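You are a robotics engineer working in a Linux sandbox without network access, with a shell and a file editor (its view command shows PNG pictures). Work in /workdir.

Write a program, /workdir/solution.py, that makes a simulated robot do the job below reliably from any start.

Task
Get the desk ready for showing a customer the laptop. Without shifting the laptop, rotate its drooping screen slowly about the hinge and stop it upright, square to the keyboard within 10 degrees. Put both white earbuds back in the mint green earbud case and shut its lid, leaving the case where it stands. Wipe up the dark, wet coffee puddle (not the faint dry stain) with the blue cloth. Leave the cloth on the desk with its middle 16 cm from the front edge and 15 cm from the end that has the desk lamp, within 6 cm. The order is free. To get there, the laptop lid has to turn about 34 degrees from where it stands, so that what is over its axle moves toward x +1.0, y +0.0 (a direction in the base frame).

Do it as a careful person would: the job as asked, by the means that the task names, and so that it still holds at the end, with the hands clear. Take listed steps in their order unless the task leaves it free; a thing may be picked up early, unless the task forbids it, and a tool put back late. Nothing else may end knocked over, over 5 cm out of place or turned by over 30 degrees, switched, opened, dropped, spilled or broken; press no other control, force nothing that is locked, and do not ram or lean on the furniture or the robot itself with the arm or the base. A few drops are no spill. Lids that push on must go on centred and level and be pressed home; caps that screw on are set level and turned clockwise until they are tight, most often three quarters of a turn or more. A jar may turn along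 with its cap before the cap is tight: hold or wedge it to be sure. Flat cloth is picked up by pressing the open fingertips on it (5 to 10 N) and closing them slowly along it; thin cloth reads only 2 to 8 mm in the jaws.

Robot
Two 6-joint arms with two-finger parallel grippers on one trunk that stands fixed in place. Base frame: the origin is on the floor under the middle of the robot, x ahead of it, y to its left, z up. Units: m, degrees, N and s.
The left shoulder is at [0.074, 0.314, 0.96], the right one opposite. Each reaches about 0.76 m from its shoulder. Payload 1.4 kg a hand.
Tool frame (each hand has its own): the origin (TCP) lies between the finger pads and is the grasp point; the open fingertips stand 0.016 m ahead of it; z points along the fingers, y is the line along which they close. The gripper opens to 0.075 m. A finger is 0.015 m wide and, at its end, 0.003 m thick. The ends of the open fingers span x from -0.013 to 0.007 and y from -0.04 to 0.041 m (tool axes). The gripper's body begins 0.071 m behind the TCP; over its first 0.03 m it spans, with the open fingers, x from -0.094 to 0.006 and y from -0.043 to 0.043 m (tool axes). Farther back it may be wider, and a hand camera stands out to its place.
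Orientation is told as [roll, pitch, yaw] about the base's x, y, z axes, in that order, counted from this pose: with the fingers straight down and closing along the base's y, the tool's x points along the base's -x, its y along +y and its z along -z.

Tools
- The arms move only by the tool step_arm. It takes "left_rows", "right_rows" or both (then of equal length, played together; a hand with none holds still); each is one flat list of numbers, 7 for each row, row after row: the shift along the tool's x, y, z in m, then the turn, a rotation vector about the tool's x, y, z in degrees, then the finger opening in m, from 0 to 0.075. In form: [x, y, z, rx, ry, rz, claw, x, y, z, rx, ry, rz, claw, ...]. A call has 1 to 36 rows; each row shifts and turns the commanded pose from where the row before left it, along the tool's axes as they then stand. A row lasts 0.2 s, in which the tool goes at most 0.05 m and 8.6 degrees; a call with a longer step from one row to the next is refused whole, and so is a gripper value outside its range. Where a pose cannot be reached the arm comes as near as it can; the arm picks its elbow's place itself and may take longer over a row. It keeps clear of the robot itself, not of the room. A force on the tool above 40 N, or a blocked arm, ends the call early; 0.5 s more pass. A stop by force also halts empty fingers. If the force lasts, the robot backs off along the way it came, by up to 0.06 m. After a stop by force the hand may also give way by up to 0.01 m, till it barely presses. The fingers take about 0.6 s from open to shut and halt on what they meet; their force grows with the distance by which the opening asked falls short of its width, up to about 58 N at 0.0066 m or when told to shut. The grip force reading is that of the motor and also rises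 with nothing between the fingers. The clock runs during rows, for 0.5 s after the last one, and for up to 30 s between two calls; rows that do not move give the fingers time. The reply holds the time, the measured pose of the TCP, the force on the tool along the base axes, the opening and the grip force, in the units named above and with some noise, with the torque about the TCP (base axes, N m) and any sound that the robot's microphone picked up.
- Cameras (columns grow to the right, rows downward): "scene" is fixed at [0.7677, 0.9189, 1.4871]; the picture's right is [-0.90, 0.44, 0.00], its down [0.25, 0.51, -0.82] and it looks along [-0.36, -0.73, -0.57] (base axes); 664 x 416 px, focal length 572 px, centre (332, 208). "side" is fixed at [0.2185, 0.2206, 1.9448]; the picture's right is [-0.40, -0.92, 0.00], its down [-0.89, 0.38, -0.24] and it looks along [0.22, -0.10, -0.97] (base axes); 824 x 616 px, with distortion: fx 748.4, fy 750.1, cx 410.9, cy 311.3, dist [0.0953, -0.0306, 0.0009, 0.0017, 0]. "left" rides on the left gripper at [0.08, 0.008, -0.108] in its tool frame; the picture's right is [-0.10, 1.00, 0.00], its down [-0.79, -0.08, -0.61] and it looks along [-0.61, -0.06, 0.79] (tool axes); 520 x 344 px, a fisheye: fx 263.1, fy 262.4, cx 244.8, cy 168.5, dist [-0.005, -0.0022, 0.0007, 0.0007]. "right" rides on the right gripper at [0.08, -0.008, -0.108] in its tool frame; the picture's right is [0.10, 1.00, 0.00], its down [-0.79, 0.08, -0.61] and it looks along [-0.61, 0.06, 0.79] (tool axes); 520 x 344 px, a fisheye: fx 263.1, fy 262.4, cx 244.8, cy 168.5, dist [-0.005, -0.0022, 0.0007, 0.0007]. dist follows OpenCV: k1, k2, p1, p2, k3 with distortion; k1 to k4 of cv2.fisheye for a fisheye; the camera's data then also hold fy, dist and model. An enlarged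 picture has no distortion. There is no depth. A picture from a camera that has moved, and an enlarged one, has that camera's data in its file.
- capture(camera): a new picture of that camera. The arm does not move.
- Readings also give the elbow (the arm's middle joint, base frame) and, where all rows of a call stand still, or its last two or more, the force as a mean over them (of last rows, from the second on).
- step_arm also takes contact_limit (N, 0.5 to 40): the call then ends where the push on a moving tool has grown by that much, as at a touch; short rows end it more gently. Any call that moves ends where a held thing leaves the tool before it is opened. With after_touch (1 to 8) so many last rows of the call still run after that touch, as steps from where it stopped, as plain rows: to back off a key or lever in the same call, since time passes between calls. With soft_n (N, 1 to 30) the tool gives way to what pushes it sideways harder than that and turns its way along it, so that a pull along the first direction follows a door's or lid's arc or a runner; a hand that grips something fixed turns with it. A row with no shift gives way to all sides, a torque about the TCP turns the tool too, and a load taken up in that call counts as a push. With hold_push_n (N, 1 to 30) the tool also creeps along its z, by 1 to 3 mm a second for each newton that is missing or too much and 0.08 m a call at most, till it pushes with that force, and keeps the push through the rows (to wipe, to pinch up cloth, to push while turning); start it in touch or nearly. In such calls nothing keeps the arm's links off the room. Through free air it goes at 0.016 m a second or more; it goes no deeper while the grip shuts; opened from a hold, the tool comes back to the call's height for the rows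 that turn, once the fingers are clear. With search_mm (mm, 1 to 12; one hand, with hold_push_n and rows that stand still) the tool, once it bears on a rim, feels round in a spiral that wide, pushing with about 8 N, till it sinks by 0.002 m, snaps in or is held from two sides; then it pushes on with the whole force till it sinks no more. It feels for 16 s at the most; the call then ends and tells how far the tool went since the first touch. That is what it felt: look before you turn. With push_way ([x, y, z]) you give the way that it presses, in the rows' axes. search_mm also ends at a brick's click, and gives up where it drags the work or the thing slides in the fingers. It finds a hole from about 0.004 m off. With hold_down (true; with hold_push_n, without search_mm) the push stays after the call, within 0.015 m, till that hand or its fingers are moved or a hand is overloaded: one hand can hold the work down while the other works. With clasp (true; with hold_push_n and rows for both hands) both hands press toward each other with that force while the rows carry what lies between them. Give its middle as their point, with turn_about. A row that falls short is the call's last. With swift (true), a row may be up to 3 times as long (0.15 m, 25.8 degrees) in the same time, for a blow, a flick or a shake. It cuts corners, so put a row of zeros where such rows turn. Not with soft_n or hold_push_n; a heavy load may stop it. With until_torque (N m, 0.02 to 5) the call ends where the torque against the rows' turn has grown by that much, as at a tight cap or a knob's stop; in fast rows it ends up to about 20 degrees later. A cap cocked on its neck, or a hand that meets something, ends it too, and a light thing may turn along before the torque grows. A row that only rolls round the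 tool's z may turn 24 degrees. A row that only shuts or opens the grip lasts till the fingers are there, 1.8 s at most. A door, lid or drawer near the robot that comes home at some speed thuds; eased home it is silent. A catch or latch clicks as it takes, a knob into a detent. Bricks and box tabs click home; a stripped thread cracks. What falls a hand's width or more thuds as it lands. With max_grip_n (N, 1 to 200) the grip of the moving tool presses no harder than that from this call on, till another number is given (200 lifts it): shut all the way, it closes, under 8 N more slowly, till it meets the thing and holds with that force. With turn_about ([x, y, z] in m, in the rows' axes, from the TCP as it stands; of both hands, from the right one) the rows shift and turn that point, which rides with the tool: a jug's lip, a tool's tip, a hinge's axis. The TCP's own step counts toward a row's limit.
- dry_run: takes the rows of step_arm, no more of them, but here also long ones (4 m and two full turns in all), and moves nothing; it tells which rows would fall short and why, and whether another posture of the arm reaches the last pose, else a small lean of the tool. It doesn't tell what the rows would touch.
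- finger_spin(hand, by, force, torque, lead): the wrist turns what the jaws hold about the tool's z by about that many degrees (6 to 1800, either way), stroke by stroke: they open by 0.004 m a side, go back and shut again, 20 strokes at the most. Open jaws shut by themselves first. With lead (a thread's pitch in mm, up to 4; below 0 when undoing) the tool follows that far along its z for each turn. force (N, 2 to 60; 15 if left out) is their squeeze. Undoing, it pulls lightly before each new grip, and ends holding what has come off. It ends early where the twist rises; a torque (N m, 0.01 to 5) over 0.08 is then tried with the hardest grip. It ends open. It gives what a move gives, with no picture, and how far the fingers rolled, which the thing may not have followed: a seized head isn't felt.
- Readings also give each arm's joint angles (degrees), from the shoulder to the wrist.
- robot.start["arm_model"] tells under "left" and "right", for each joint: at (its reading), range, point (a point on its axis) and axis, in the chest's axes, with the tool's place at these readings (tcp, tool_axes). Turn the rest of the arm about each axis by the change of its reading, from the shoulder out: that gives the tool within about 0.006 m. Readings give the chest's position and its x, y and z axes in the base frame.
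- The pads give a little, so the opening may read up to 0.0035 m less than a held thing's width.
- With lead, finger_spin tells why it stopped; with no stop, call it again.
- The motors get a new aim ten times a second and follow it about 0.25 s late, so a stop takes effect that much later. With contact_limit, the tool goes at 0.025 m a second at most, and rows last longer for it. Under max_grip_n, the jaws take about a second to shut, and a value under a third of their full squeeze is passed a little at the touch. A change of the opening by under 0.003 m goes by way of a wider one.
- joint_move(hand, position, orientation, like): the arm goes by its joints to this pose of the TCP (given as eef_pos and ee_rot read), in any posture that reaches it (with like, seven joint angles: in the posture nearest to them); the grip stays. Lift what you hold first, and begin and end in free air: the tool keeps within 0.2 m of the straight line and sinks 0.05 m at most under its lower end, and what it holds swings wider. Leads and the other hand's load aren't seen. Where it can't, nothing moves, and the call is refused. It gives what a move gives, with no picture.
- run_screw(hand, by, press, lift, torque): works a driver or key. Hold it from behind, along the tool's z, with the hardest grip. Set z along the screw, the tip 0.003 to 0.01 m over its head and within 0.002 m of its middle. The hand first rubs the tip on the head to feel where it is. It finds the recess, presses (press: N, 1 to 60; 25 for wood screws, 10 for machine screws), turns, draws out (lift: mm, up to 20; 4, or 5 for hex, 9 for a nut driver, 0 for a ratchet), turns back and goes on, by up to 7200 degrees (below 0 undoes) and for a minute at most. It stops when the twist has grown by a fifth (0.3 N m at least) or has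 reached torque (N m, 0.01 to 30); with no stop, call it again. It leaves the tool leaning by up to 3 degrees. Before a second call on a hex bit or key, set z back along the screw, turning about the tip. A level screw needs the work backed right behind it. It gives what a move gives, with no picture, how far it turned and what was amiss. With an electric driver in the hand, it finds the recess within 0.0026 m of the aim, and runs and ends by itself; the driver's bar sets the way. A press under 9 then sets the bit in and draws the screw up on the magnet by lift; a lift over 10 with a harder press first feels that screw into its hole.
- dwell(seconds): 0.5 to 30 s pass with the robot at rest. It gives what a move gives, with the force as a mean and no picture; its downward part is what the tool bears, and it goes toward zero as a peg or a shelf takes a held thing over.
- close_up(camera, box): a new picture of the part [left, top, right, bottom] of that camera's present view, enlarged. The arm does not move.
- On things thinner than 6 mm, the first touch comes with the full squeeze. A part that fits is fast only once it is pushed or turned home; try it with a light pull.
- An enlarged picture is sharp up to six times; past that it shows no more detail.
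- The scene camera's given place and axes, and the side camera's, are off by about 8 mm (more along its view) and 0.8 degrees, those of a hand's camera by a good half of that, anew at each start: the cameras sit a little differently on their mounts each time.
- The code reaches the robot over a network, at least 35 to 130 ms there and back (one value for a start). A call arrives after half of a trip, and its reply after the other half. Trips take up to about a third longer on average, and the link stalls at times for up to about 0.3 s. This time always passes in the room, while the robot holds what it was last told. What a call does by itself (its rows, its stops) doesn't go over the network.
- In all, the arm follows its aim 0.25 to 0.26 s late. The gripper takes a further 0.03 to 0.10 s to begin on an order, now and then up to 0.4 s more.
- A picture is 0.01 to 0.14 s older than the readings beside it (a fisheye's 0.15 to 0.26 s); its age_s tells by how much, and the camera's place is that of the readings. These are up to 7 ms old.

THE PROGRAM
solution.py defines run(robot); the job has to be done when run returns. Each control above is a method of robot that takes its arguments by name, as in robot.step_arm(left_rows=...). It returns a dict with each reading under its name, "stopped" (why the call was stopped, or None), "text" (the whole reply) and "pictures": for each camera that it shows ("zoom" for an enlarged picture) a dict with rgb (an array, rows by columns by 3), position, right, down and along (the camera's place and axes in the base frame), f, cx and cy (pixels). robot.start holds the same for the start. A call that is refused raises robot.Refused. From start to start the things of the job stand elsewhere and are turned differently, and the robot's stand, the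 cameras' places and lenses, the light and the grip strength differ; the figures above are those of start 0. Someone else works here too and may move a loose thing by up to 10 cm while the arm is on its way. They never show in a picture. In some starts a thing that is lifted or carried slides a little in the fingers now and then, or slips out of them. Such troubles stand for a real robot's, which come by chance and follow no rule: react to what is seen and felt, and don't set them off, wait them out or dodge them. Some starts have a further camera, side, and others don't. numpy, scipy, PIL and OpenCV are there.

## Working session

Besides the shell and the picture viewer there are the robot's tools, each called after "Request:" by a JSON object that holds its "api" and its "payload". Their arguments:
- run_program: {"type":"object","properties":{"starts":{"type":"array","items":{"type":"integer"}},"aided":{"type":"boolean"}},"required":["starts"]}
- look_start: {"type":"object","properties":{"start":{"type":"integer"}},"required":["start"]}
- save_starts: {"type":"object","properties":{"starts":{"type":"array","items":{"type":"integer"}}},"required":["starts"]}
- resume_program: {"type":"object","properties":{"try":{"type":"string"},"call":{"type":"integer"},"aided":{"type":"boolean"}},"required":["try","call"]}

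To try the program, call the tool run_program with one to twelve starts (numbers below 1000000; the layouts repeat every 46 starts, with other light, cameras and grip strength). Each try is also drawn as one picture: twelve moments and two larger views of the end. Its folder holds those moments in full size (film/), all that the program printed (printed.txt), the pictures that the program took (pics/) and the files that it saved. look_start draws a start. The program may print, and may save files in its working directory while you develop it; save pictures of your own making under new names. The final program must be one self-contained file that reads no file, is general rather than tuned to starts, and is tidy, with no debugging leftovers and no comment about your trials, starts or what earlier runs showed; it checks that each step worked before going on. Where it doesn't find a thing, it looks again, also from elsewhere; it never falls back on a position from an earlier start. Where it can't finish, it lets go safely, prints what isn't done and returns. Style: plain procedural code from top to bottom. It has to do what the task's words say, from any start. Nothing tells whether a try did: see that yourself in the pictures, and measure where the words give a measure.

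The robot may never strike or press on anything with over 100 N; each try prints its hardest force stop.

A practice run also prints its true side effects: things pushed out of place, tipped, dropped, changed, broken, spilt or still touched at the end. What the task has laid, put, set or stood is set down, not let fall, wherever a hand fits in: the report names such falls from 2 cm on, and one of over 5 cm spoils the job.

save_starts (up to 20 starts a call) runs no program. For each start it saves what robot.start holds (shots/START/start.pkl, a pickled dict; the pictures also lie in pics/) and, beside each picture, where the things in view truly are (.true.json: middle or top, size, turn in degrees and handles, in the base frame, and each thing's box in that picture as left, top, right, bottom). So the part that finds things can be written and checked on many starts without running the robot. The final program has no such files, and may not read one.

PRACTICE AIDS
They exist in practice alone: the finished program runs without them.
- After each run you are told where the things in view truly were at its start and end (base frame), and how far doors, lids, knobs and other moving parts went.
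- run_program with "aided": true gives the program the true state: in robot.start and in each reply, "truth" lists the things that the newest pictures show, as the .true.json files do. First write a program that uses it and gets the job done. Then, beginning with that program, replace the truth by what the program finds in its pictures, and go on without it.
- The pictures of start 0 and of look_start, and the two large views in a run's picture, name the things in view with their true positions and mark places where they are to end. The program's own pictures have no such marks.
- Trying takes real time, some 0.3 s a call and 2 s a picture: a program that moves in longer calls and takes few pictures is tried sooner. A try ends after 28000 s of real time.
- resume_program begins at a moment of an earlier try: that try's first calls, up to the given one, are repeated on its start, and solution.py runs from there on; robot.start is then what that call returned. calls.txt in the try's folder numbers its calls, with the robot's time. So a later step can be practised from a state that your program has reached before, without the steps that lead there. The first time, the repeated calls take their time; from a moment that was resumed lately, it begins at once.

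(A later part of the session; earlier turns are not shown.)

```bash
cd /workdir && cat src/80_cloth.py src/90_run.py dev/e_b.py dev/devlib.py dev/build.sh
```

```text
# ---------------------------------------------------------------- the cloth and the puddle

CLOTH_GOAL = (0.16, 0.15)
CARRY_Z, WAD_Z = DESK_Z + 0.17, DESK_Z + 0.02
WAD_HALF, WAD_AHEAD, WIPE_RADIUS = np.array([0.085, 0.05]), 0.015, 0.035


def plan_cloth_pose(hand, places, costs, opening, leans, sweep=None):
    """The cost and the pose of the best way to bring the fingertips straight down to one of some places. With sweep,
    they hold the cloth, whose middle is to come there and to move that far all round without meeting the case."""
    index, swing, tilt, lean = grid(range(len(places)), np.arange(-90, 91, 15), np.arange(-18, 43, 6), leans)
    place, cost = places[index.astype(int)], costs[index.astype(int)]
    outward = bearing(place - SHOULDER[hand])
    R = attitude(outward + swing, tilt, lean)
    p = place - apply(R, TIP)
    cost = cost + (swing / 45) ** 2 + ((tilt - 25) / 20) ** 2 + (lean / 10) ** 2
    if sweep is not None:
        p -= WAD_AHEAD * heading(outward + swing)
    if sweep is not None and "case" in world:
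        beyond = np.abs(apply(turn(2, -outward - swing), world["case"]["at"] - place))[:, :2] - WAD_HALF
        cost += (np.maximum(sweep + 0.045 - np.linalg.norm(np.maximum(beyond, 0), axis=1), 0) / 0.007) ** 2
    around = [p + (sweep or 0) * heading(outward + a) for a in (90, 270, 180, 0)]
    points = np.array([around[2], p * [1, 1, 0] + CARRY_Z * UP, *around])
    cost, k = best_pose(hand, points, R, cost, opening, ("desk",))
    return cost, p[k], R[k]


def plan_pinch(hand, cloth):
    off = np.arange(0, 0.031, 0.005)
    middle = at_height(cloth.mean(0), DESK_Z + 0.008)
    return plan_cloth_pose(hand, middle - off[:, None] * heading(bearing(middle - SHOULDER[hand])), (off / 0.015) ** 2, OPEN, [0])


def plan_wipe(hand, wet):
    return plan_cloth_pose(hand, at_height(wet.mean(0), WAD_Z)[None], np.zeros(1), 0.01, np.arange(-24, 25, 12), WIPE_RADIUS)


def plan_laying(hand):
    """As near to the cloth's place as the hand gets, with room left round the case."""
    inward, leftward = grid(np.arange(-0.02, 0.041, 0.02), np.r_[-0.035, -0.02:0.041:0.02, 0.1, 0.16])
    places = np.array([at_height(on_desk(CLOTH_GOAL[0] + x, CLOTH_GOAL[1] + y), WAD_Z) for x, y in zip(inward, leftward)])
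    return plan_cloth_pose(hand, places, np.minimum(np.hypot(inward, leftward) / 0.015, 4 + 10 * leftward) ** 2, 0.06, [-12, 0, 12], 0)


def plan_drag(hand, cloth):
    """The cost, the pose and the stroke of the best way to pull a far cloth nearer with the closed fingertips."""
    middle = cloth.mean(0)
    outward = bearing(middle - SHOULDER[hand])
    slant, length = grid(np.arange(-30, 31, 10), np.arange(0.03, 0.121, 0.01))
    strokes = -length[:, None] * heading((outward + world["desk"]["yaw"]) / 2 + slant)
    left = np.linalg.norm((middle + strokes - SHOULDER[hand])[:, :2], axis=1)
    cost = (length / 0.06) ** 2 + (slant / 25) ** 2 + (np.maximum(left - 0.645, 0) / 0.014) ** 2
    if "case" in world:
        gap = np.linalg.norm((cloth[::7] + strokes[:, None] - world["case"]["at"])[..., :2], axis=-1).min(1)
        cost += (np.maximum(0.05 - gap, 0) / 0.006) ** 2
    stroke, least = strokes[cost.argmin()], cost.min()
    off, swing, tilt, lean = grid(np.arange(0.01, 0.061, 0.005), [-90, -75, -60, 60, 75, 90], np.arange(-20, 31, 10), np.arange(30, 61, 5))
    R = attitude(outward + swing, tilt, -np.sign(swing) * lean)
    p = at_height(middle, DESK_Z + 0.006) - off[:, None] * heading(outward) - apply(R, TIP)
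    cost = ((off - 0.025) / 0.015) ** 2 + (lean / 40) ** 2 + (tilt / 30) ** 2
    cost, k = best_pose(hand, np.array([p + stroke, p + 0.05 * UP, p]), R, cost, 0.0, ("desk",), 0.012)
    return least + cost, p[k], R[k], stroke


def come_over_cloth(robot, hand, p, R, opening):
    """Go to a pose over the cloth and look. Returns how far it lies from where it was seen."""
    make_room(robot, hand)
    travel(robot, hand, p, R, opening, room=0.045)
    offset = find_cloth_shift(capture(robot, hand), world["cloth"])
    if offset is None or np.linalg.norm(offset) > 0.04:
        raise Trouble("the cloth is no longer where it was")
    return offset


def drag_cloth(robot, hand):
    _, p, R, stroke = plan_drag(hand, world["cloth"])
    come_over_cloth(robot, hand, p + 0.05 * UP, R, 0.0)
    slide(robot, hand, p + 0.015 * UP, R, step=0.008)
    p = touch_down(robot, hand, p, R, 4)
    slide(robot, hand, p + stroke, R, step=0.006, rest=2, force=3 * stroke / np.linalg.norm(stroke) - 4 * UP)
    slide(robot, hand, p + stroke + 0.06 * UP, R, step=0.008)


def pinch_cloth(robot, hand, newtons):
    """Press the open fingertips on the cloth, close them slowly, and lift it clear of the desk."""
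    p, R = plan_pinch(hand, world["cloth"])[1:]
    offset = come_over_cloth(robot, hand, p + 0.08 * UP, R, OPEN)
    if solve_joints(hand, p + offset, R)[1] > 0:
        p = p + offset
    slide(robot, hand, p + 0.015 * UP, R, step=0.008)
    p = touch_down(robot, hand, p, R, newtons)
    for opening in np.linspace(OPEN, 0, 6)[1:]:
        set_jaws(robot, hand, opening, rows=2, max_grip_n=200)
    holding[hand] = (p + 0.012 * UP, R)
    slide(robot, hand, at_height(p, CARRY_Z), R)
    check_cloth_held(hand)


def check_cloth_held(hand):
    if now[hand + "_gripper_width"] < 0.0015:
        raise Trouble("the cloth is not in the fingers")


def carry_cloth(robot, hand, p, R):
    travel(robot, hand, at_height(p, CARRY_Z), R, step=0.024, room=0.04)
    check_cloth_held(hand)


def wipe(robot, hand, wet):
    """Press the gathered cloth on the wet place and rub it round in circles that widen and narrow again."""
    cost, p, R = plan_wipe(hand, wet)
    if not np.isfinite(cost):
        raise Trouble("the %s hand does not reach the coffee" % hand)
    carry_cloth(robot, hand, p, R)
    slide(robot, hand, p + 0.015 * UP, R)
    p = touch_down(robot, hand, p, R, 7)
    angles = np.arange(20, 1081, 20)
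    share = np.minimum(1, np.minimum(angles / 180, (1080 - angles) / 540))[:, None]
    follow(robot, hand, p + WIPE_RADIUS * share * heading(angles), [R] * len(angles), 3 * share * heading(angles + 90) - 7 * UP)
    slide(robot, hand, at_height(p, CARRY_Z), R)


def look_for_coffee(robot, view):
    """What is left of the puddle, from an enlarged picture where that takes in all of its place."""
    closer = close_up(robot, view["camera"], world["puddle"].mean(0), 0.11)
    wet = closer and find_wet(closer)
    return find_wet(view) if wet is None else wet


def wipe_up(robot, hand, wet):
    """Wipe, with a look after each round, till no coffee shows."""
    for _ in range(4):
        wipe(robot, hand, wet)
        carry_cloth(robot, hand, *plan_laying(hand)[1:])
        for camera in fixed_cameras():
            left = look_for_coffee(robot, capture(robot, camera))
            if left is not None:
                wet = left
                break
        if not len(wet):
            return


def lay_cloth(robot, hand):
    cost, p, R = plan_laying(hand)
    if not np.isfinite(cost):
        raise Trouble("the %s hand does not reach the cloth's place" % hand)
    carry_cloth(robot, hand, p, R)
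    slide(robot, hand, p + 0.012 * UP, R, step=0.008)
    p = touch_down(robot, hand, p, R, 2)
    set_jaws(robot, hand, 0.06, rows=4)
    del holding[hand]
    slide(robot, hand, p + 0.1 * UP, R, step=0.008)


def use_cloth(robot, wet, newtons):
    """Take the cloth, wipe what is wet and lay it in its place; or, if it lies too far off, pull it nearer."""
    plans = []
    for hand in HANDS:
        later = min(plan_wipe(hand, wet)[0] if len(wet) else 0, 200) + min(plan_laying(hand)[0], 40)
        pinch = plan_pinch(hand, world["cloth"])[0]
        far = not np.isfinite(pinch) and apart(world["cloth"].mean(0), SHOULDER[hand]) > 0.6
        plans.append((later + (10 + plan_drag(hand, world["cloth"])[0] if far else pinch), far, hand))
    cost, far, hand = min(plans)
    if not np.isfinite(cost):
        raise Trouble("neither hand reaches the cloth")
    if far:
        return drag_cloth(robot, hand)
    pinch_cloth(robot, hand, newtons)
    if len(wet) and np.isfinite(plan_wipe(hand, wet)[0]):
        wipe_up(robot, hand, wet)
    lay_cloth(robot, hand)


def clean_desk(robot):
    wet, reason, newtons = world["puddle"], None, 7
    for _ in range(8):
        try:
            use_cloth(robot, wet, newtons)
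        except Trouble as trouble:
            reason, newtons = trouble, min(newtons + 1.5, 10)
            let_go(robot)
        world["cloth"] = search(robot, find_cloth, "the cloth")
        wet = search(robot, lambda view: look_for_coffee(robot, view), "the puddle's place", world["puddle"].mean(0))
        off = apart(world["cloth"].mean(0), on_desk(*CLOTH_GOAL))
        if not len(wet) and off < 0.045:
            return
    raise Trouble("%.0f cm2 of coffee show and the cloth lies %.0f cm off its place (%s)" % (0.04 * len(wet), 100 * off, reason))


# ---------------------------------------------------------------- the job

def find_cloth_and_puddle(robot):
    world["puddle"] = search(robot, find_puddle, "the puddle")
    world["cloth"] = search(robot, find_cloth, "the cloth")


def clear_hands(robot):
    let_go(robot)
    for hand in HANDS:
        park(robot, hand)


def attempt(robot, step, what):
    """Do a step. If it fails, tell what is not done, and leave nothing in the hands."""
    for action, label in ((step, what), (let_go, "letting go")):
        try:
            action(robot)
        except (Trouble, robot.Refused) as trouble:
            print("Not done: %s (%s)." % (label, trouble))
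            if action is let_go:
                return False
    return True


def run(robot):
    attempt(robot, get_ready, "the whole job")
    if "desk" not in world:
        return
    attempt(robot, raise_screen, "setting the laptop's screen upright")
    attempt(robot, find_cloth_and_puddle, "wiping up the puddle and putting the cloth by")
    attempt(robot, pack_case, "putting the earbuds away in their shut case")
    if "cloth" in world:
        attempt(robot, clean_desk, "wiping up the puddle and putting the cloth by")
    attempt(robot, clear_hands, "taking the hands clear of the desk")
def run(robot):
    robot=instrument(robot)
    get_ready(robot);LOG(desc(world['desk']),mm(mount['left']),mm(mount['right']))
    world['laptop']=look_at_laptop(robot)
    find_cloth_and_puddle(robot)
    try: pack_case(robot)
    except Trouble as e: print(e)
    clear_hands(robot)
    close_up(robot,'side',world['case']['at'],0.06)

# ---------------------------------------------------------------- DEV
import pickle, time
np.set_printoptions(precision=4,suppress=True,linewidth=200)
def truth_of(reply):
    th={'buds':[]}
    for t in reply.get('truth',[]):
        k=t['name']
        if k=='white earbud': th['buds'].append(t)
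        elif k=='mint earbud case' and 'top' in t: th['slot']=t
        else: th[k]=t
    return th
def true_world(th):
    w={}
    if 'laptop lid' in th:
        l=th['laptop lid'];w['laptop']=dict(at=np.array(l['pivot']),yaw=np.degrees(np.arctan2(-l['axis'][0],l['axis'][1])),angle=l['now'])
    if 'mint earbud case lid' in th:
        c=th['mint earbud case lid'];yaw=np.degrees(np.arctan2(-c['axis'][0],c['axis'][1]))
        w['case']=dict(at=np.array(c['pivot'])-0.026*heading(yaw),yaw=yaw,angle=c['now'])
    w['buds']=[dict(at=at_height(b['centre'],BUD_Z)-0.008*heading(b['yaw']-90),yaw=b['yaw']-90) for b in th['buds']]
    if 'desk front corner' in th:
        c=th['desk front corner'];yaw=c['yaw']+90
        w['desk']=dict(at=np.array(c['top'])+turn(2,yaw)@[-0.14,-0.27,0],yaw=yaw)
    return w
def begin(robot):
    now.update(robot.start)
    for h in HANDS: aim[h]=sent[h]=measured(h);jaws[h]=0.075 if now[h+'_gripper_width']>0.07 else now[h+'_gripper_width']
def say(tag,h):
    p,R=measured(h)
    print(f"{tag}: t={now['t']} p={p} e={(p-aim[h][0])*1000} F={now[h+'_contact_force']} w={now[h+'_gripper_width']} gf={now[h+'_grip_force']} stop={now['stopped']}",*[l for l in now['text'].split('\n') if 'sound' in l or 'heard' in l or 'microphone' in l])
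def dproj(c,P):
    d=np.asarray(P)-c['position'];X=np.array([d@c['right'],d@c['down'],d@c['along']])
    if c.get('model')=='fisheye':
        r=np.hypot(X[0],X[1]);return c['f']*X[:2]/r*np.arctan2(r,X[2])+[c['cx'],c['cy']]
    return c['f']*X[:2]/X[2]+[c['cx'],c['cy']]
FIX={}
def peek(robot,cam,P,half=0.15):
    if cam in HANDS or cam not in FIX: FIX[cam]=robot.start['pictures'].get(cam) if cam not in HANDS else None
    if FIX[cam] is None: FIX[cam]=robot.capture(camera=cam)['pictures'][cam]
    c=FIX[cam];u,v=dproj(c,P);H,W=c['rgb'].shape[:2]
    hh=min(half*c['f']/np.linalg.norm(P-c['position']),H/2-1);hw=min(hh*W/H,W/2-1) if cam not in HANDS else hh
    u=np.clip(u,hw,W-hw);v=np.clip(v,hh,H-hh)
    return robot.close_up(camera=cam,box=[int(u-hw),int(v-hh),int(u+hw),int(v+hh)])
def note_cameras(pictures):
    lenses.update(pictures)
    for h in HANDS:
        p,R=measured(h);c=pictures[h]
        camera_in_hand[h]=(R.T@(c['position']-p),R.T@np.column_stack([c[k] for k in('right','down','along')]))
REC=[]
def record(robot):
    """keep every picture with the state at that time"""
    import copy
    class Rec:
        start=robot.start;Refused=robot.Refused
        def __getattr__(s,k):
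            f=getattr(robot,k)
            def g(**kw):
                r=f(**kw)
                if r.get('pictures'):
                    REC.append(1);pickle.dump(dict(reply=r,now={k:v for k,v in now.items() if k!='pictures'},kw=kw,world=copy.deepcopy(world),mount=dict(mount),cih=dict(camera_in_hand),aim=dict(aim),tag=TAG[0],holding=dict(holding)),open('rec%03d.pkl'%len(REC),'wb'))
                return r
            return g
    pickle.dump(robot.start,open('start.pkl','wb'))
    return Rec()
TAG=['']

T0=[0]
def trace_calls(*names):
    """log entry and exit of the named functions"""
    for n in names:
        def wrapf(f,n=n):
            def g(*a,**k):
                old=TAG[0];TAG[0]=n
                try: return f(*a,**k)
                except Trouble as e:
                    if not hasattr(e,'told'): LOG('TROUBLE in',old,n,':',e);e.told=1
                    raise
                finally: TAG[0]=old
            return g
        globals()[n]=wrapf(globals()[n])
def LOG(*a):
    with open('log.txt','a') as f: print('%.0f'%now.get('t',0),'#%d'%len(REC),*a,file=f)
def watch(name,fmt):
    f=globals()[name]
    def g(*a,**k):
        r=f(*a,**k);LOG(name,fmt(r,*a));return r
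    globals()[name]=g
def mm(v): return np.round(np.asarray(v)*1e3,1)
def desc(c): return c and ' '.join('%s=%s'%(k[:2],' '.join('%.1f'%x for x in mm(v)) if k=='at' else '%.3g'%v) for k,v in c.items() if not('edges' in c and k in('contrast','likeness')))
def att(R): return 'az %.0f tilt %.0f lean %.0f'%(bearing(-R[:,0]),np.degrees(np.arcsin(-R[2,0])),np.degrees(np.arcsin(R[2,1])))
def instrument(robot):
    trace_calls(*[n for n in 'look_at_laptop turn_screen see_case inspect_case see_bud pick_bud drop_in_case hand_over loose_buds pack_bud shut_lid search travel send fetch_cloth pinch_cloth drag_cloth wipe lay_cloth'.split() if n in globals()])
    watch('look_at_laptop',lambda r,*a:desc(r))
    watch('see_case',lambda r,ro,h,*a:'%s %s %s err %s'%(bool(r),h[0],desc(world['case']),mm(measured(h)[0]-aim[h][0])))
    watch('see_bud',lambda r,ro,h,*a:'%s %s %s'%(r,h[0],desc(world['buds'][0])))
    watch('loose_buds',lambda r,*a:r and [desc(b) for b in r])
    watch('look_into_case',lambda r,*a:[(mm((b['at']-world['case']['at'])@turn(2,world['case']['yaw']))[:2].tolist(),round(float(wrap(b['yaw']-world['case']['yaw']))),round(float(b['edges']),2)) for b in r])
    watch('pick_bud',lambda r,ro,h,*a:'%s %s head %s stem %s w %s'%(h,att(aim[h][1]),mm(r[0]),r[1].round(2),now[h+'_gripper_width']))
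    watch('drop_in_case',lambda r,ro,h,*a:'%s %s body %s'%(h,att(aim[h][1]),mm(world['packed'][-1][[0,-1],:2]).tolist()))
    watch('settle',lambda r,ro,h,*a:'%s %s %s'%(TAG[0],att(aim[h][1]),mm(measured(h)[0]-aim[h][0])))
    if 'wipe' in globals():
        D=lambda p:mm((p-world['desk']['at'])@turn(2,world['desk']['yaw']))[:2]
        watch('touch_down',lambda r,ro,h,p,R,n:'%s %s want %s err %s F %s'%(TAG[0],h[0],mm(p),mm(measured(h)[0]-p),now[h+'_contact_force']))
        watch('come_over_cloth',lambda r,ro,h,*a:'%s %s'%(h,mm(r)))
        watch('find_cloth',lambda r,v:r is not None and '%s %s area %.0f'%(v['camera'],D(r.mean(0)),len(r)*.09))
        watch('find_puddle',lambda r,v:r is not None and '%s %s area %.0f'%(v['camera'],D(r.mean(0)),len(r)*.04))
        watch('look_for_coffee',lambda r,ro,v:r is not None and '%s %s area %.1f'%(v['camera'],len(r) and D(r.mean(0)),len(r)*.04))
        watch('pinch_cloth',lambda r,ro,h,*a:'%s w %s'%(h,now[h+'_gripper_width']))
    s0=send
    def s1(*a,**k):
        try: s0(*a,**k)
        finally:
            for l in now['text'].split('\n'):
                if 'heard' in l: LOG(l)
    globals()['send']=s1
    return record(robot)
#!/bin/bash
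# build.sh [exp file]: library + dev helpers + experiment, or the final program
cd /workdir
if [ -n "$1" ]; then cat src/*.py dev/devlib.py "$1" > solution.py; python3 dev/names.py; else cat src/*.py > solution.py; python3 dev/names.py all; fi
python3 -m py_compile solution.py && wc -l solution.py
```

Request:
{"api": "run_program", "payload": {"starts": [3,42,7,5]}}

```text
start 3: the program ran to its end; ended at 211 s after 109 calls; force stops 0; side effects: none; picture: runs/022_start3/film.png
truly, at the start (base frame, m): laptop lid middle [0.555, 0.35, 0.844], turned to 55.9 degrees (shut 0.0, open 115.0); white earbud middle [0.523, 0.045, 0.755], turned 170.0 degrees; mint earbud case top [0.495, -0.154, 0.752], turned -132.0 degrees; white earbud middle [0.567, 0.087, 0.755], turned -132.0 degrees; mint earbud case lid middle [0.528, -0.184, 0.785], turned to 110.5 degrees (shut 0.0, open 125.0); folded blue wiping cloth middle [0.74, -0.085, 0.753], its own corners [[0.653, -0.021, 0.751], [0.653, -0.028, 0.753], [0.657, -0.026, 0.754], [0.661, -0.023, 0.756]], 27% lying open; desk front corner top [0.5, -0.15, 0.75], turned -90.0 degrees; mint earbud case middle [0.492, -0.152, 0.757], turned -132.0 degrees; earbud case ring middle [0.465, -0.122, 0.752], turned to -0.0 degrees (shut 0.0, open 100.0); laptop control key middle [0.502, 0.462, 0.765], slid to -0.0 (shut 0.0, open 0.001); laptop fn key middle [0.502, 0.445, 0.765], slid to -0.0 (shut 0.0, open 0.001); laptop sys key middle [0.502, 0.428, 0.765], slid to -0.0 (shut 0.0, open 0.001); laptop shift key middle [0.519, 0.454, 0.765], slid to -0.0 (shut 0.0, open 0.001); laptop alt key middle [0.502, 0.412, 0.765], slid to -0.0 (shut 0.0, open 0.001); laptop z key middle [0.519, 0.428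, 0.765], slid to -0.0 (shut 0.0, open 0.001); laptop caps key middle [0.537, 0.458, 0.765], slid to -0.0 (shut 0.0, open 0.001)
truly, at the end (base frame, m): laptop lid middle [0.555, 0.35, 0.844], turned to 55.9 degrees (shut 0.0, open 115.0); white earbud middle [0.496, -0.162, 0.758], turned 63.0 degrees; mint earbud case top [0.493, -0.152, 0.752], turned -132.0 degrees; white earbud middle [0.497, -0.147, 0.758], turned -122.0 degrees; mint earbud case lid middle [0.492, -0.151, 0.773], turned to -0.0 degrees (shut 0.0, open 125.0); folded blue wiping cloth middle [0.74, -0.085, 0.753], its own corners [[0.653, -0.021, 0.751], [0.653, -0.028, 0.753], [0.657, -0.026, 0.754], [0.661, -0.023, 0.756]], 27% lying open; desk front corner top [0.5, -0.15, 0.75], turned -90.0 degrees
truly, parts that move: laptop lid turns from 0 (shut) to 115 (open) degrees: 55.9 at the start, 55.9 to 55.9 on the way, 55.9 at the end; mint earbud case lid turns from 0 (shut) to 125 (open) degrees: 110.5 at the start, -0 to 110.9 on the way, -0 at the end; earbud case ring turns from 0 (shut) to 100 (open) degrees: -0 at the start, -0 to 14.2 on the way, -0 at the end; laptop control key slides from 0 (shut) to 1 (open) mm: -0 at the start, -0 to -0 on the way, -0 at the end; laptop fn key slides from 0 (shut) to 1 (open) mm: -0 at the start, -0 to -0 on the way, -0 at the end; laptop sys key slides from 0 (shut) to 1 (open) mm: -0 at the start, -0 to -0 on the way, -0 at the end; laptop shift key slides from 0 (shut) to 1 (open) mm: -0 at the start, -0 to -0 on the way, -0 at the end; laptop alt key slides from 0 (shut) to 1 (open) mm: -0 at the start, -0 to -0 on the way, -0 at the end

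start 42: the program ran to its end; ended at 208 s after 108 calls; force stops 0; side effects: none; picture: runs/022_start42/film.png
truly, at the start (base frame, m): laptop lid middle [0.569, -0.074, 0.844], turned to 55.9 degrees (shut 0.0, open 115.0); white earbud middle [0.204, -0.255, 0.755], turned -141.0 degrees; mint earbud case top [0.252, -0.321, 0.752], turned -51.0 degrees; white earbud middle [0.364, -0.253, 0.755], turned -59.0 degrees; mint earbud case lid middle [0.287, -0.293, 0.785], turned to 110.5 degrees (shut 0.0, open 125.0); folded blue wiping cloth middle [0.392, -0.513, 0.753], its own corners [[0.376, -0.406, 0.751], [0.371, -0.411, 0.753], [0.375, -0.413, 0.754], [0.38, -0.413, 0.756]], 27% lying open; desk front corner top [0.177, -0.389, 0.75], turned -135.0 degrees; marker pen middle [0.506, -0.308, 0.759], turned -129.0 degrees; mint earbud case middle [0.249, -0.323, 0.757], turned -51.0 degrees; laptop delete key middle [0.512, -0.177, 0.765], slid to -0.0 (shut 0.0, open 0.001); laptop backslash key middle [0.492, -0.151, 0.765], slid to -0.0 (shut 0.0, open 0.001); laptop backspace key middle [0.507, -0.16, 0.765], slid to -0.0 (shut 0.0, open 0.001); laptop function twelve key middle [0.524, -0.165, 0.765], slid to -0.0 (shut 0.0, open 0.001); laptop enter key middle [0.483, -0.135, 0.765], slid to -0.0 (shut 0.0, open 0.001); laptop right arrow key middle [0.45, -0.113, 0.765], slid to -0.0 (shut 0.0, open 0.001); laptop second shift key middle [0.474, -0.119, 0.765], slid to -0.0 (shut 0.0, open 0.001)
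truly, at the end (base frame, m): laptop lid middle [0.569, -0.074, 0.844], turned to 55.9 degrees (shut 0.0, open 115.0); white earbud middle [0.237, -0.334, 0.758], turned 38.0 degrees; mint earbud case top [0.247, -0.326, 0.752], turned -51.0 degrees; white earbud middle [0.254, -0.321, 0.758], turned -161.0 degrees; mint earbud case lid middle [0.245, -0.326, 0.773], turned to -0.0 degrees (shut 0.0, open 125.0); folded blue wiping cloth middle [0.392, -0.513, 0.753], its own corners [[0.376, -0.406, 0.751], [0.371, -0.411, 0.753], [0.375, -0.413, 0.754], [0.38, -0.413, 0.756]], 27% lying open; desk front corner top [0.177, -0.389, 0.75], turned -135.0 degrees; kitchen scale tare button middle [0.165, -0.659, 0.769], slid to -0.0 (shut 0.0, open 0.002); earbud case ring middle [0.21, -0.35, 0.752], turned to -0.0 degrees (shut 0.0, open 100.0); mint earbud case middle [0.244, -0.328, 0.757], turned -51.0 degrees; kitchen scale middle [0.262, -0.693, 0.759], turned -142.0 degrees
truly, parts that move: laptop lid turns from 0 (shut) to 115 (open) degrees: 55.9 at the start, 55.9 to 55.9 on the way, 55.9 at the end; mint earbud case lid turns from 0 (shut) to 125 (open) degrees: 110.5 at the start, -0 to 118.5 on the way, -0 at the end; laptop delete key slides from 0 (shut) to 1 (open) mm: -0 at the start, -0 to -0 on the way, -0 at the end; laptop backslash key slides from 0 (shut) to 1 (open) mm: -0 at the start, -0 to -0 on the way, -0 at the end; laptop backspace key slides from 0 (shut) to 1 (open) mm: -0 at the start, -0 to -0 on the way, -0 at the end; laptop function twelve key slides from 0 (shut) to 1 (open) mm: -0 at the start, -0 to -0 on the way, -0 at the end; laptop enter key slides from 0 (shut) to 1 (open) mm: -0 at the start, -0 to -0 on the way, -0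 at the end; laptop right arrow key slides from 0 (shut) to 1 (open) mm: -0 at the start, -0 to -0 on the way, -0 at the end

start 7: the program ran to its end; ended at 171 s after 94 calls; force stops 0; side effects: none; picture: runs/022_start7/film.png
truly, at the start (base frame, m): laptop lid middle [0.604, -0.039, 0.844], turned to 55.9 degrees (shut 0.0, open 115.0); white earbud middle [0.345, -0.245, 0.755], turned -158.0 degrees; mint earbud case top [0.257, -0.424, 0.752], turned -9.0 degrees; white earbud middle [0.435, -0.269, 0.755], turned -12.0 degrees; mint earbud case lid middle [0.263, -0.379, 0.785], turned to 110.5 degrees (shut 0.0, open 125.0); folded blue wiping cloth middle [0.428, -0.477, 0.753], its own corners [[0.411, -0.37, 0.751], [0.407, -0.375, 0.753], [0.411, -0.377, 0.754], [0.416, -0.377, 0.756]], 27% lying open; desk front corner top [0.212, -0.354, 0.75], turned -135.0 degrees; marker pen middle [0.541, -0.272, 0.759], turned -129.0 degrees; mint earbud case middle [0.256, -0.427, 0.757], turned -9.0 degrees; laptop delete key middle [0.547, -0.142, 0.765], slid to -0.0 (shut 0.0, open 0.001); laptop backslash key middle [0.527, -0.116, 0.765], slid to -0.0 (shut 0.0, open 0.001); laptop backspace key middle [0.543, -0.124, 0.765], slid to -0.0 (shut 0.0, open 0.001); earbud case ring middle [0.246, -0.466, 0.752], turned to -0.0 degrees (shut 0.0, open 100.0); laptop function twelve key middle [0.559, -0.13, 0.765], slid to -0.0 (shut 0.0, open 0.001); laptop enter key middle [0.519, -0.099, 0.765], slid to -0.0 (shut 0.0, open 0.001); laptop right arrow key middle [0.485, -0.078, 0.765], slid to -0.0 (shut 0.0, open 0.001)
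truly, at the end (base frame, m): laptop lid middle [0.604, -0.039, 0.844], turned to 55.9 degrees (shut 0.0, open 115.0); white earbud middle [0.255, -0.425, 0.758], turned 120.0 degrees; mint earbud case top [0.257, -0.433, 0.752], turned -10.0 degrees; white earbud middle [0.262, -0.439, 0.758], turned -77.0 degrees; mint earbud case lid middle [0.257, -0.434, 0.773], turned to -0.0 degrees (shut 0.0, open 125.0); folded blue wiping cloth middle [0.428, -0.477, 0.753], its own corners [[0.411, -0.37, 0.751], [0.407, -0.375, 0.753], [0.411, -0.377, 0.754], [0.416, -0.377, 0.756]], 27% lying open; desk front corner top [0.212, -0.354, 0.75], turned -135.0 degrees; kitchen scale tare button middle [0.201, -0.624, 0.769], slid to -0.0 (shut 0.0, open 0.002); earbud case ring middle [0.246, -0.475, 0.752], turned to -0.0 degrees (shut 0.0, open 100.0); mint earbud case middle [0.256, -0.436, 0.757], turned -10.0 degrees; kitchen scale middle [0.297, -0.658, 0.759], turned -142.0 degrees
truly, parts that move: laptop lid turns from 0 (shut) to 115 (open) degrees: 55.9 at the start, 55.9 to 55.9 on the way, 55.9 at the end; mint earbud case lid turns from 0 (shut) to 125 (open) degrees: 110.5 at the start, -0 to 110.9 on the way, -0 at the end; laptop delete key slides from 0 (shut) to 1 (open) mm: -0 at the start, -0 to -0 on the way, -0 at the end; laptop backslash key slides from 0 (shut) to 1 (open) mm: -0 at the start, -0 to -0 on the way, -0 at the end; laptop backspace key slides from 0 (shut) to 1 (open) mm: -0 at the start, -0 to -0 on the way, -0 at the end; earbud case ring turns from 0 (shut) to 100 (open) degrees: -0 at the start, -0 to 1.2 on the way, -0 at the end; laptop function twelve key slides from 0 (shut) to 1 (open) mm: -0 at the start, -0 to -0 on the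 way, -0 at the end; laptop enter key slides from 0 (shut) to 1 (open) mm: -0 at the start, -0 to -0 on the way, -0 at the end

start 5: the program ran to its end; ended at 454 s after 239 calls; force stops 0; side effects: none; picture: runs/022_start5/film.png
truly, at the start (base frame, m): laptop lid middle [0.555, 0.35, 0.844], turned to 55.9 degrees (shut 0.0, open 115.0); white earbud middle [0.452, -0.133, 0.755], turned -31.0 degrees; mint earbud case top [0.515, -0.215, 0.752], turned 123.0 degrees; white earbud middle [0.615, 0.022, 0.755], turned -98.0 degrees; mint earbud case lid middle [0.477, -0.239, 0.785], turned to 110.5 degrees (shut 0.0, open 125.0); folded blue wiping cloth middle [0.74, -0.085, 0.753], its own corners [[0.653, -0.021, 0.751], [0.653, -0.028, 0.753], [0.657, -0.026, 0.754], [0.661, -0.023, 0.756]], 27% lying open; desk front corner top [0.5, -0.15, 0.75], turned -90.0 degrees; mint earbud case middle [0.518, -0.213, 0.757], turned 123.0 degrees; laptop control key middle [0.502, 0.462, 0.765], slid to -0.0 (shut 0.0, open 0.001); laptop fn key middle [0.502, 0.445, 0.765], slid to -0.0 (shut 0.0, open 0.001); laptop sys key middle [0.502, 0.428, 0.765], slid to -0.0 (shut 0.0, open 0.001); laptop shift key middle [0.519, 0.454, 0.765], slid to -0.0 (shut 0.0, open 0.001); laptop alt key middle [0.502, 0.412, 0.765], slid to -0.0 (shut 0.0, open 0.001); earbud case ring middle [0.554, -0.195, 0.752], turned to -0.0 degrees (shut 0.0, open 100.0); laptop z key middle [0.519, 0.428, 0.765], slid to -0.0 (shut 0.0, open 0.001); laptop caps key middle [0.537, 0.458, 0.765], slid to -0.0 (shut 0.0, open 0.001)
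truly, at the end (base frame, m): laptop lid middle [0.555, 0.35, 0.844], turned to 55.9 degrees (shut 0.0, open 115.0); white earbud middle [0.52, -0.216, 0.758], turned 178.0 degrees; mint earbud case top [0.515, -0.215, 0.752], turned 123.0 degrees; white earbud middle [0.626, 0.048, 0.755], turned -73.0 degrees; mint earbud case lid middle [0.477, -0.239, 0.785], turned to 110.6 degrees (shut 0.0, open 125.0); folded blue wiping cloth middle [0.74, -0.085, 0.753], its own corners [[0.653, -0.021, 0.751], [0.653, -0.028, 0.753], [0.657, -0.026, 0.754], [0.661, -0.023, 0.756]], 27% lying open; desk front corner top [0.5, -0.15, 0.75], turned -90.0 degrees; laptop control key middle [0.502, 0.462, 0.765], slid to -0.0 (shut 0.0, open 0.001); laptop fn key middle [0.502, 0.445, 0.765], slid to -0.0 (shut 0.0, open 0.001)
truly, parts that move: laptop lid turns from 0 (shut) to 115 (open) degrees: 55.9 at the start, 55.9 to 55.9 on the way, 55.9 at the end; mint earbud case lid turns from 0 (shut) to 125 (open) degrees: 110.5 at the start, 110.5 to 110.6 on the way, 110.6 at the end; laptop control key slides from 0 (shut) to 1 (open) mm: -0 at the start, -0 to -0 on the way, -0 at the end; laptop fn key slides from 0 (shut) to 1 (open) mm: -0 at the start, -0 to -0 on the way, -0 at the end; laptop sys key slides from 0 (shut) to 1 (open) mm: -0 at the start, -0 to -0 on the way, -0 at the end; laptop shift key slides from 0 (shut) to 1 (open) mm: -0 at the start, -0 to -0 on the way, -0 at the end; laptop alt key slides from 0 (shut) to 1 (open) mm: -0 at the start, -0 to -0 on the way, -0 at the end; earbud case ring turns from 0 (shut) to 100 (open) degrees: -0 at the start, -0 to 3 on the way, -0 at the end
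1 of 2 earbuds are seen in the case: an earbud was not caught by its head
```

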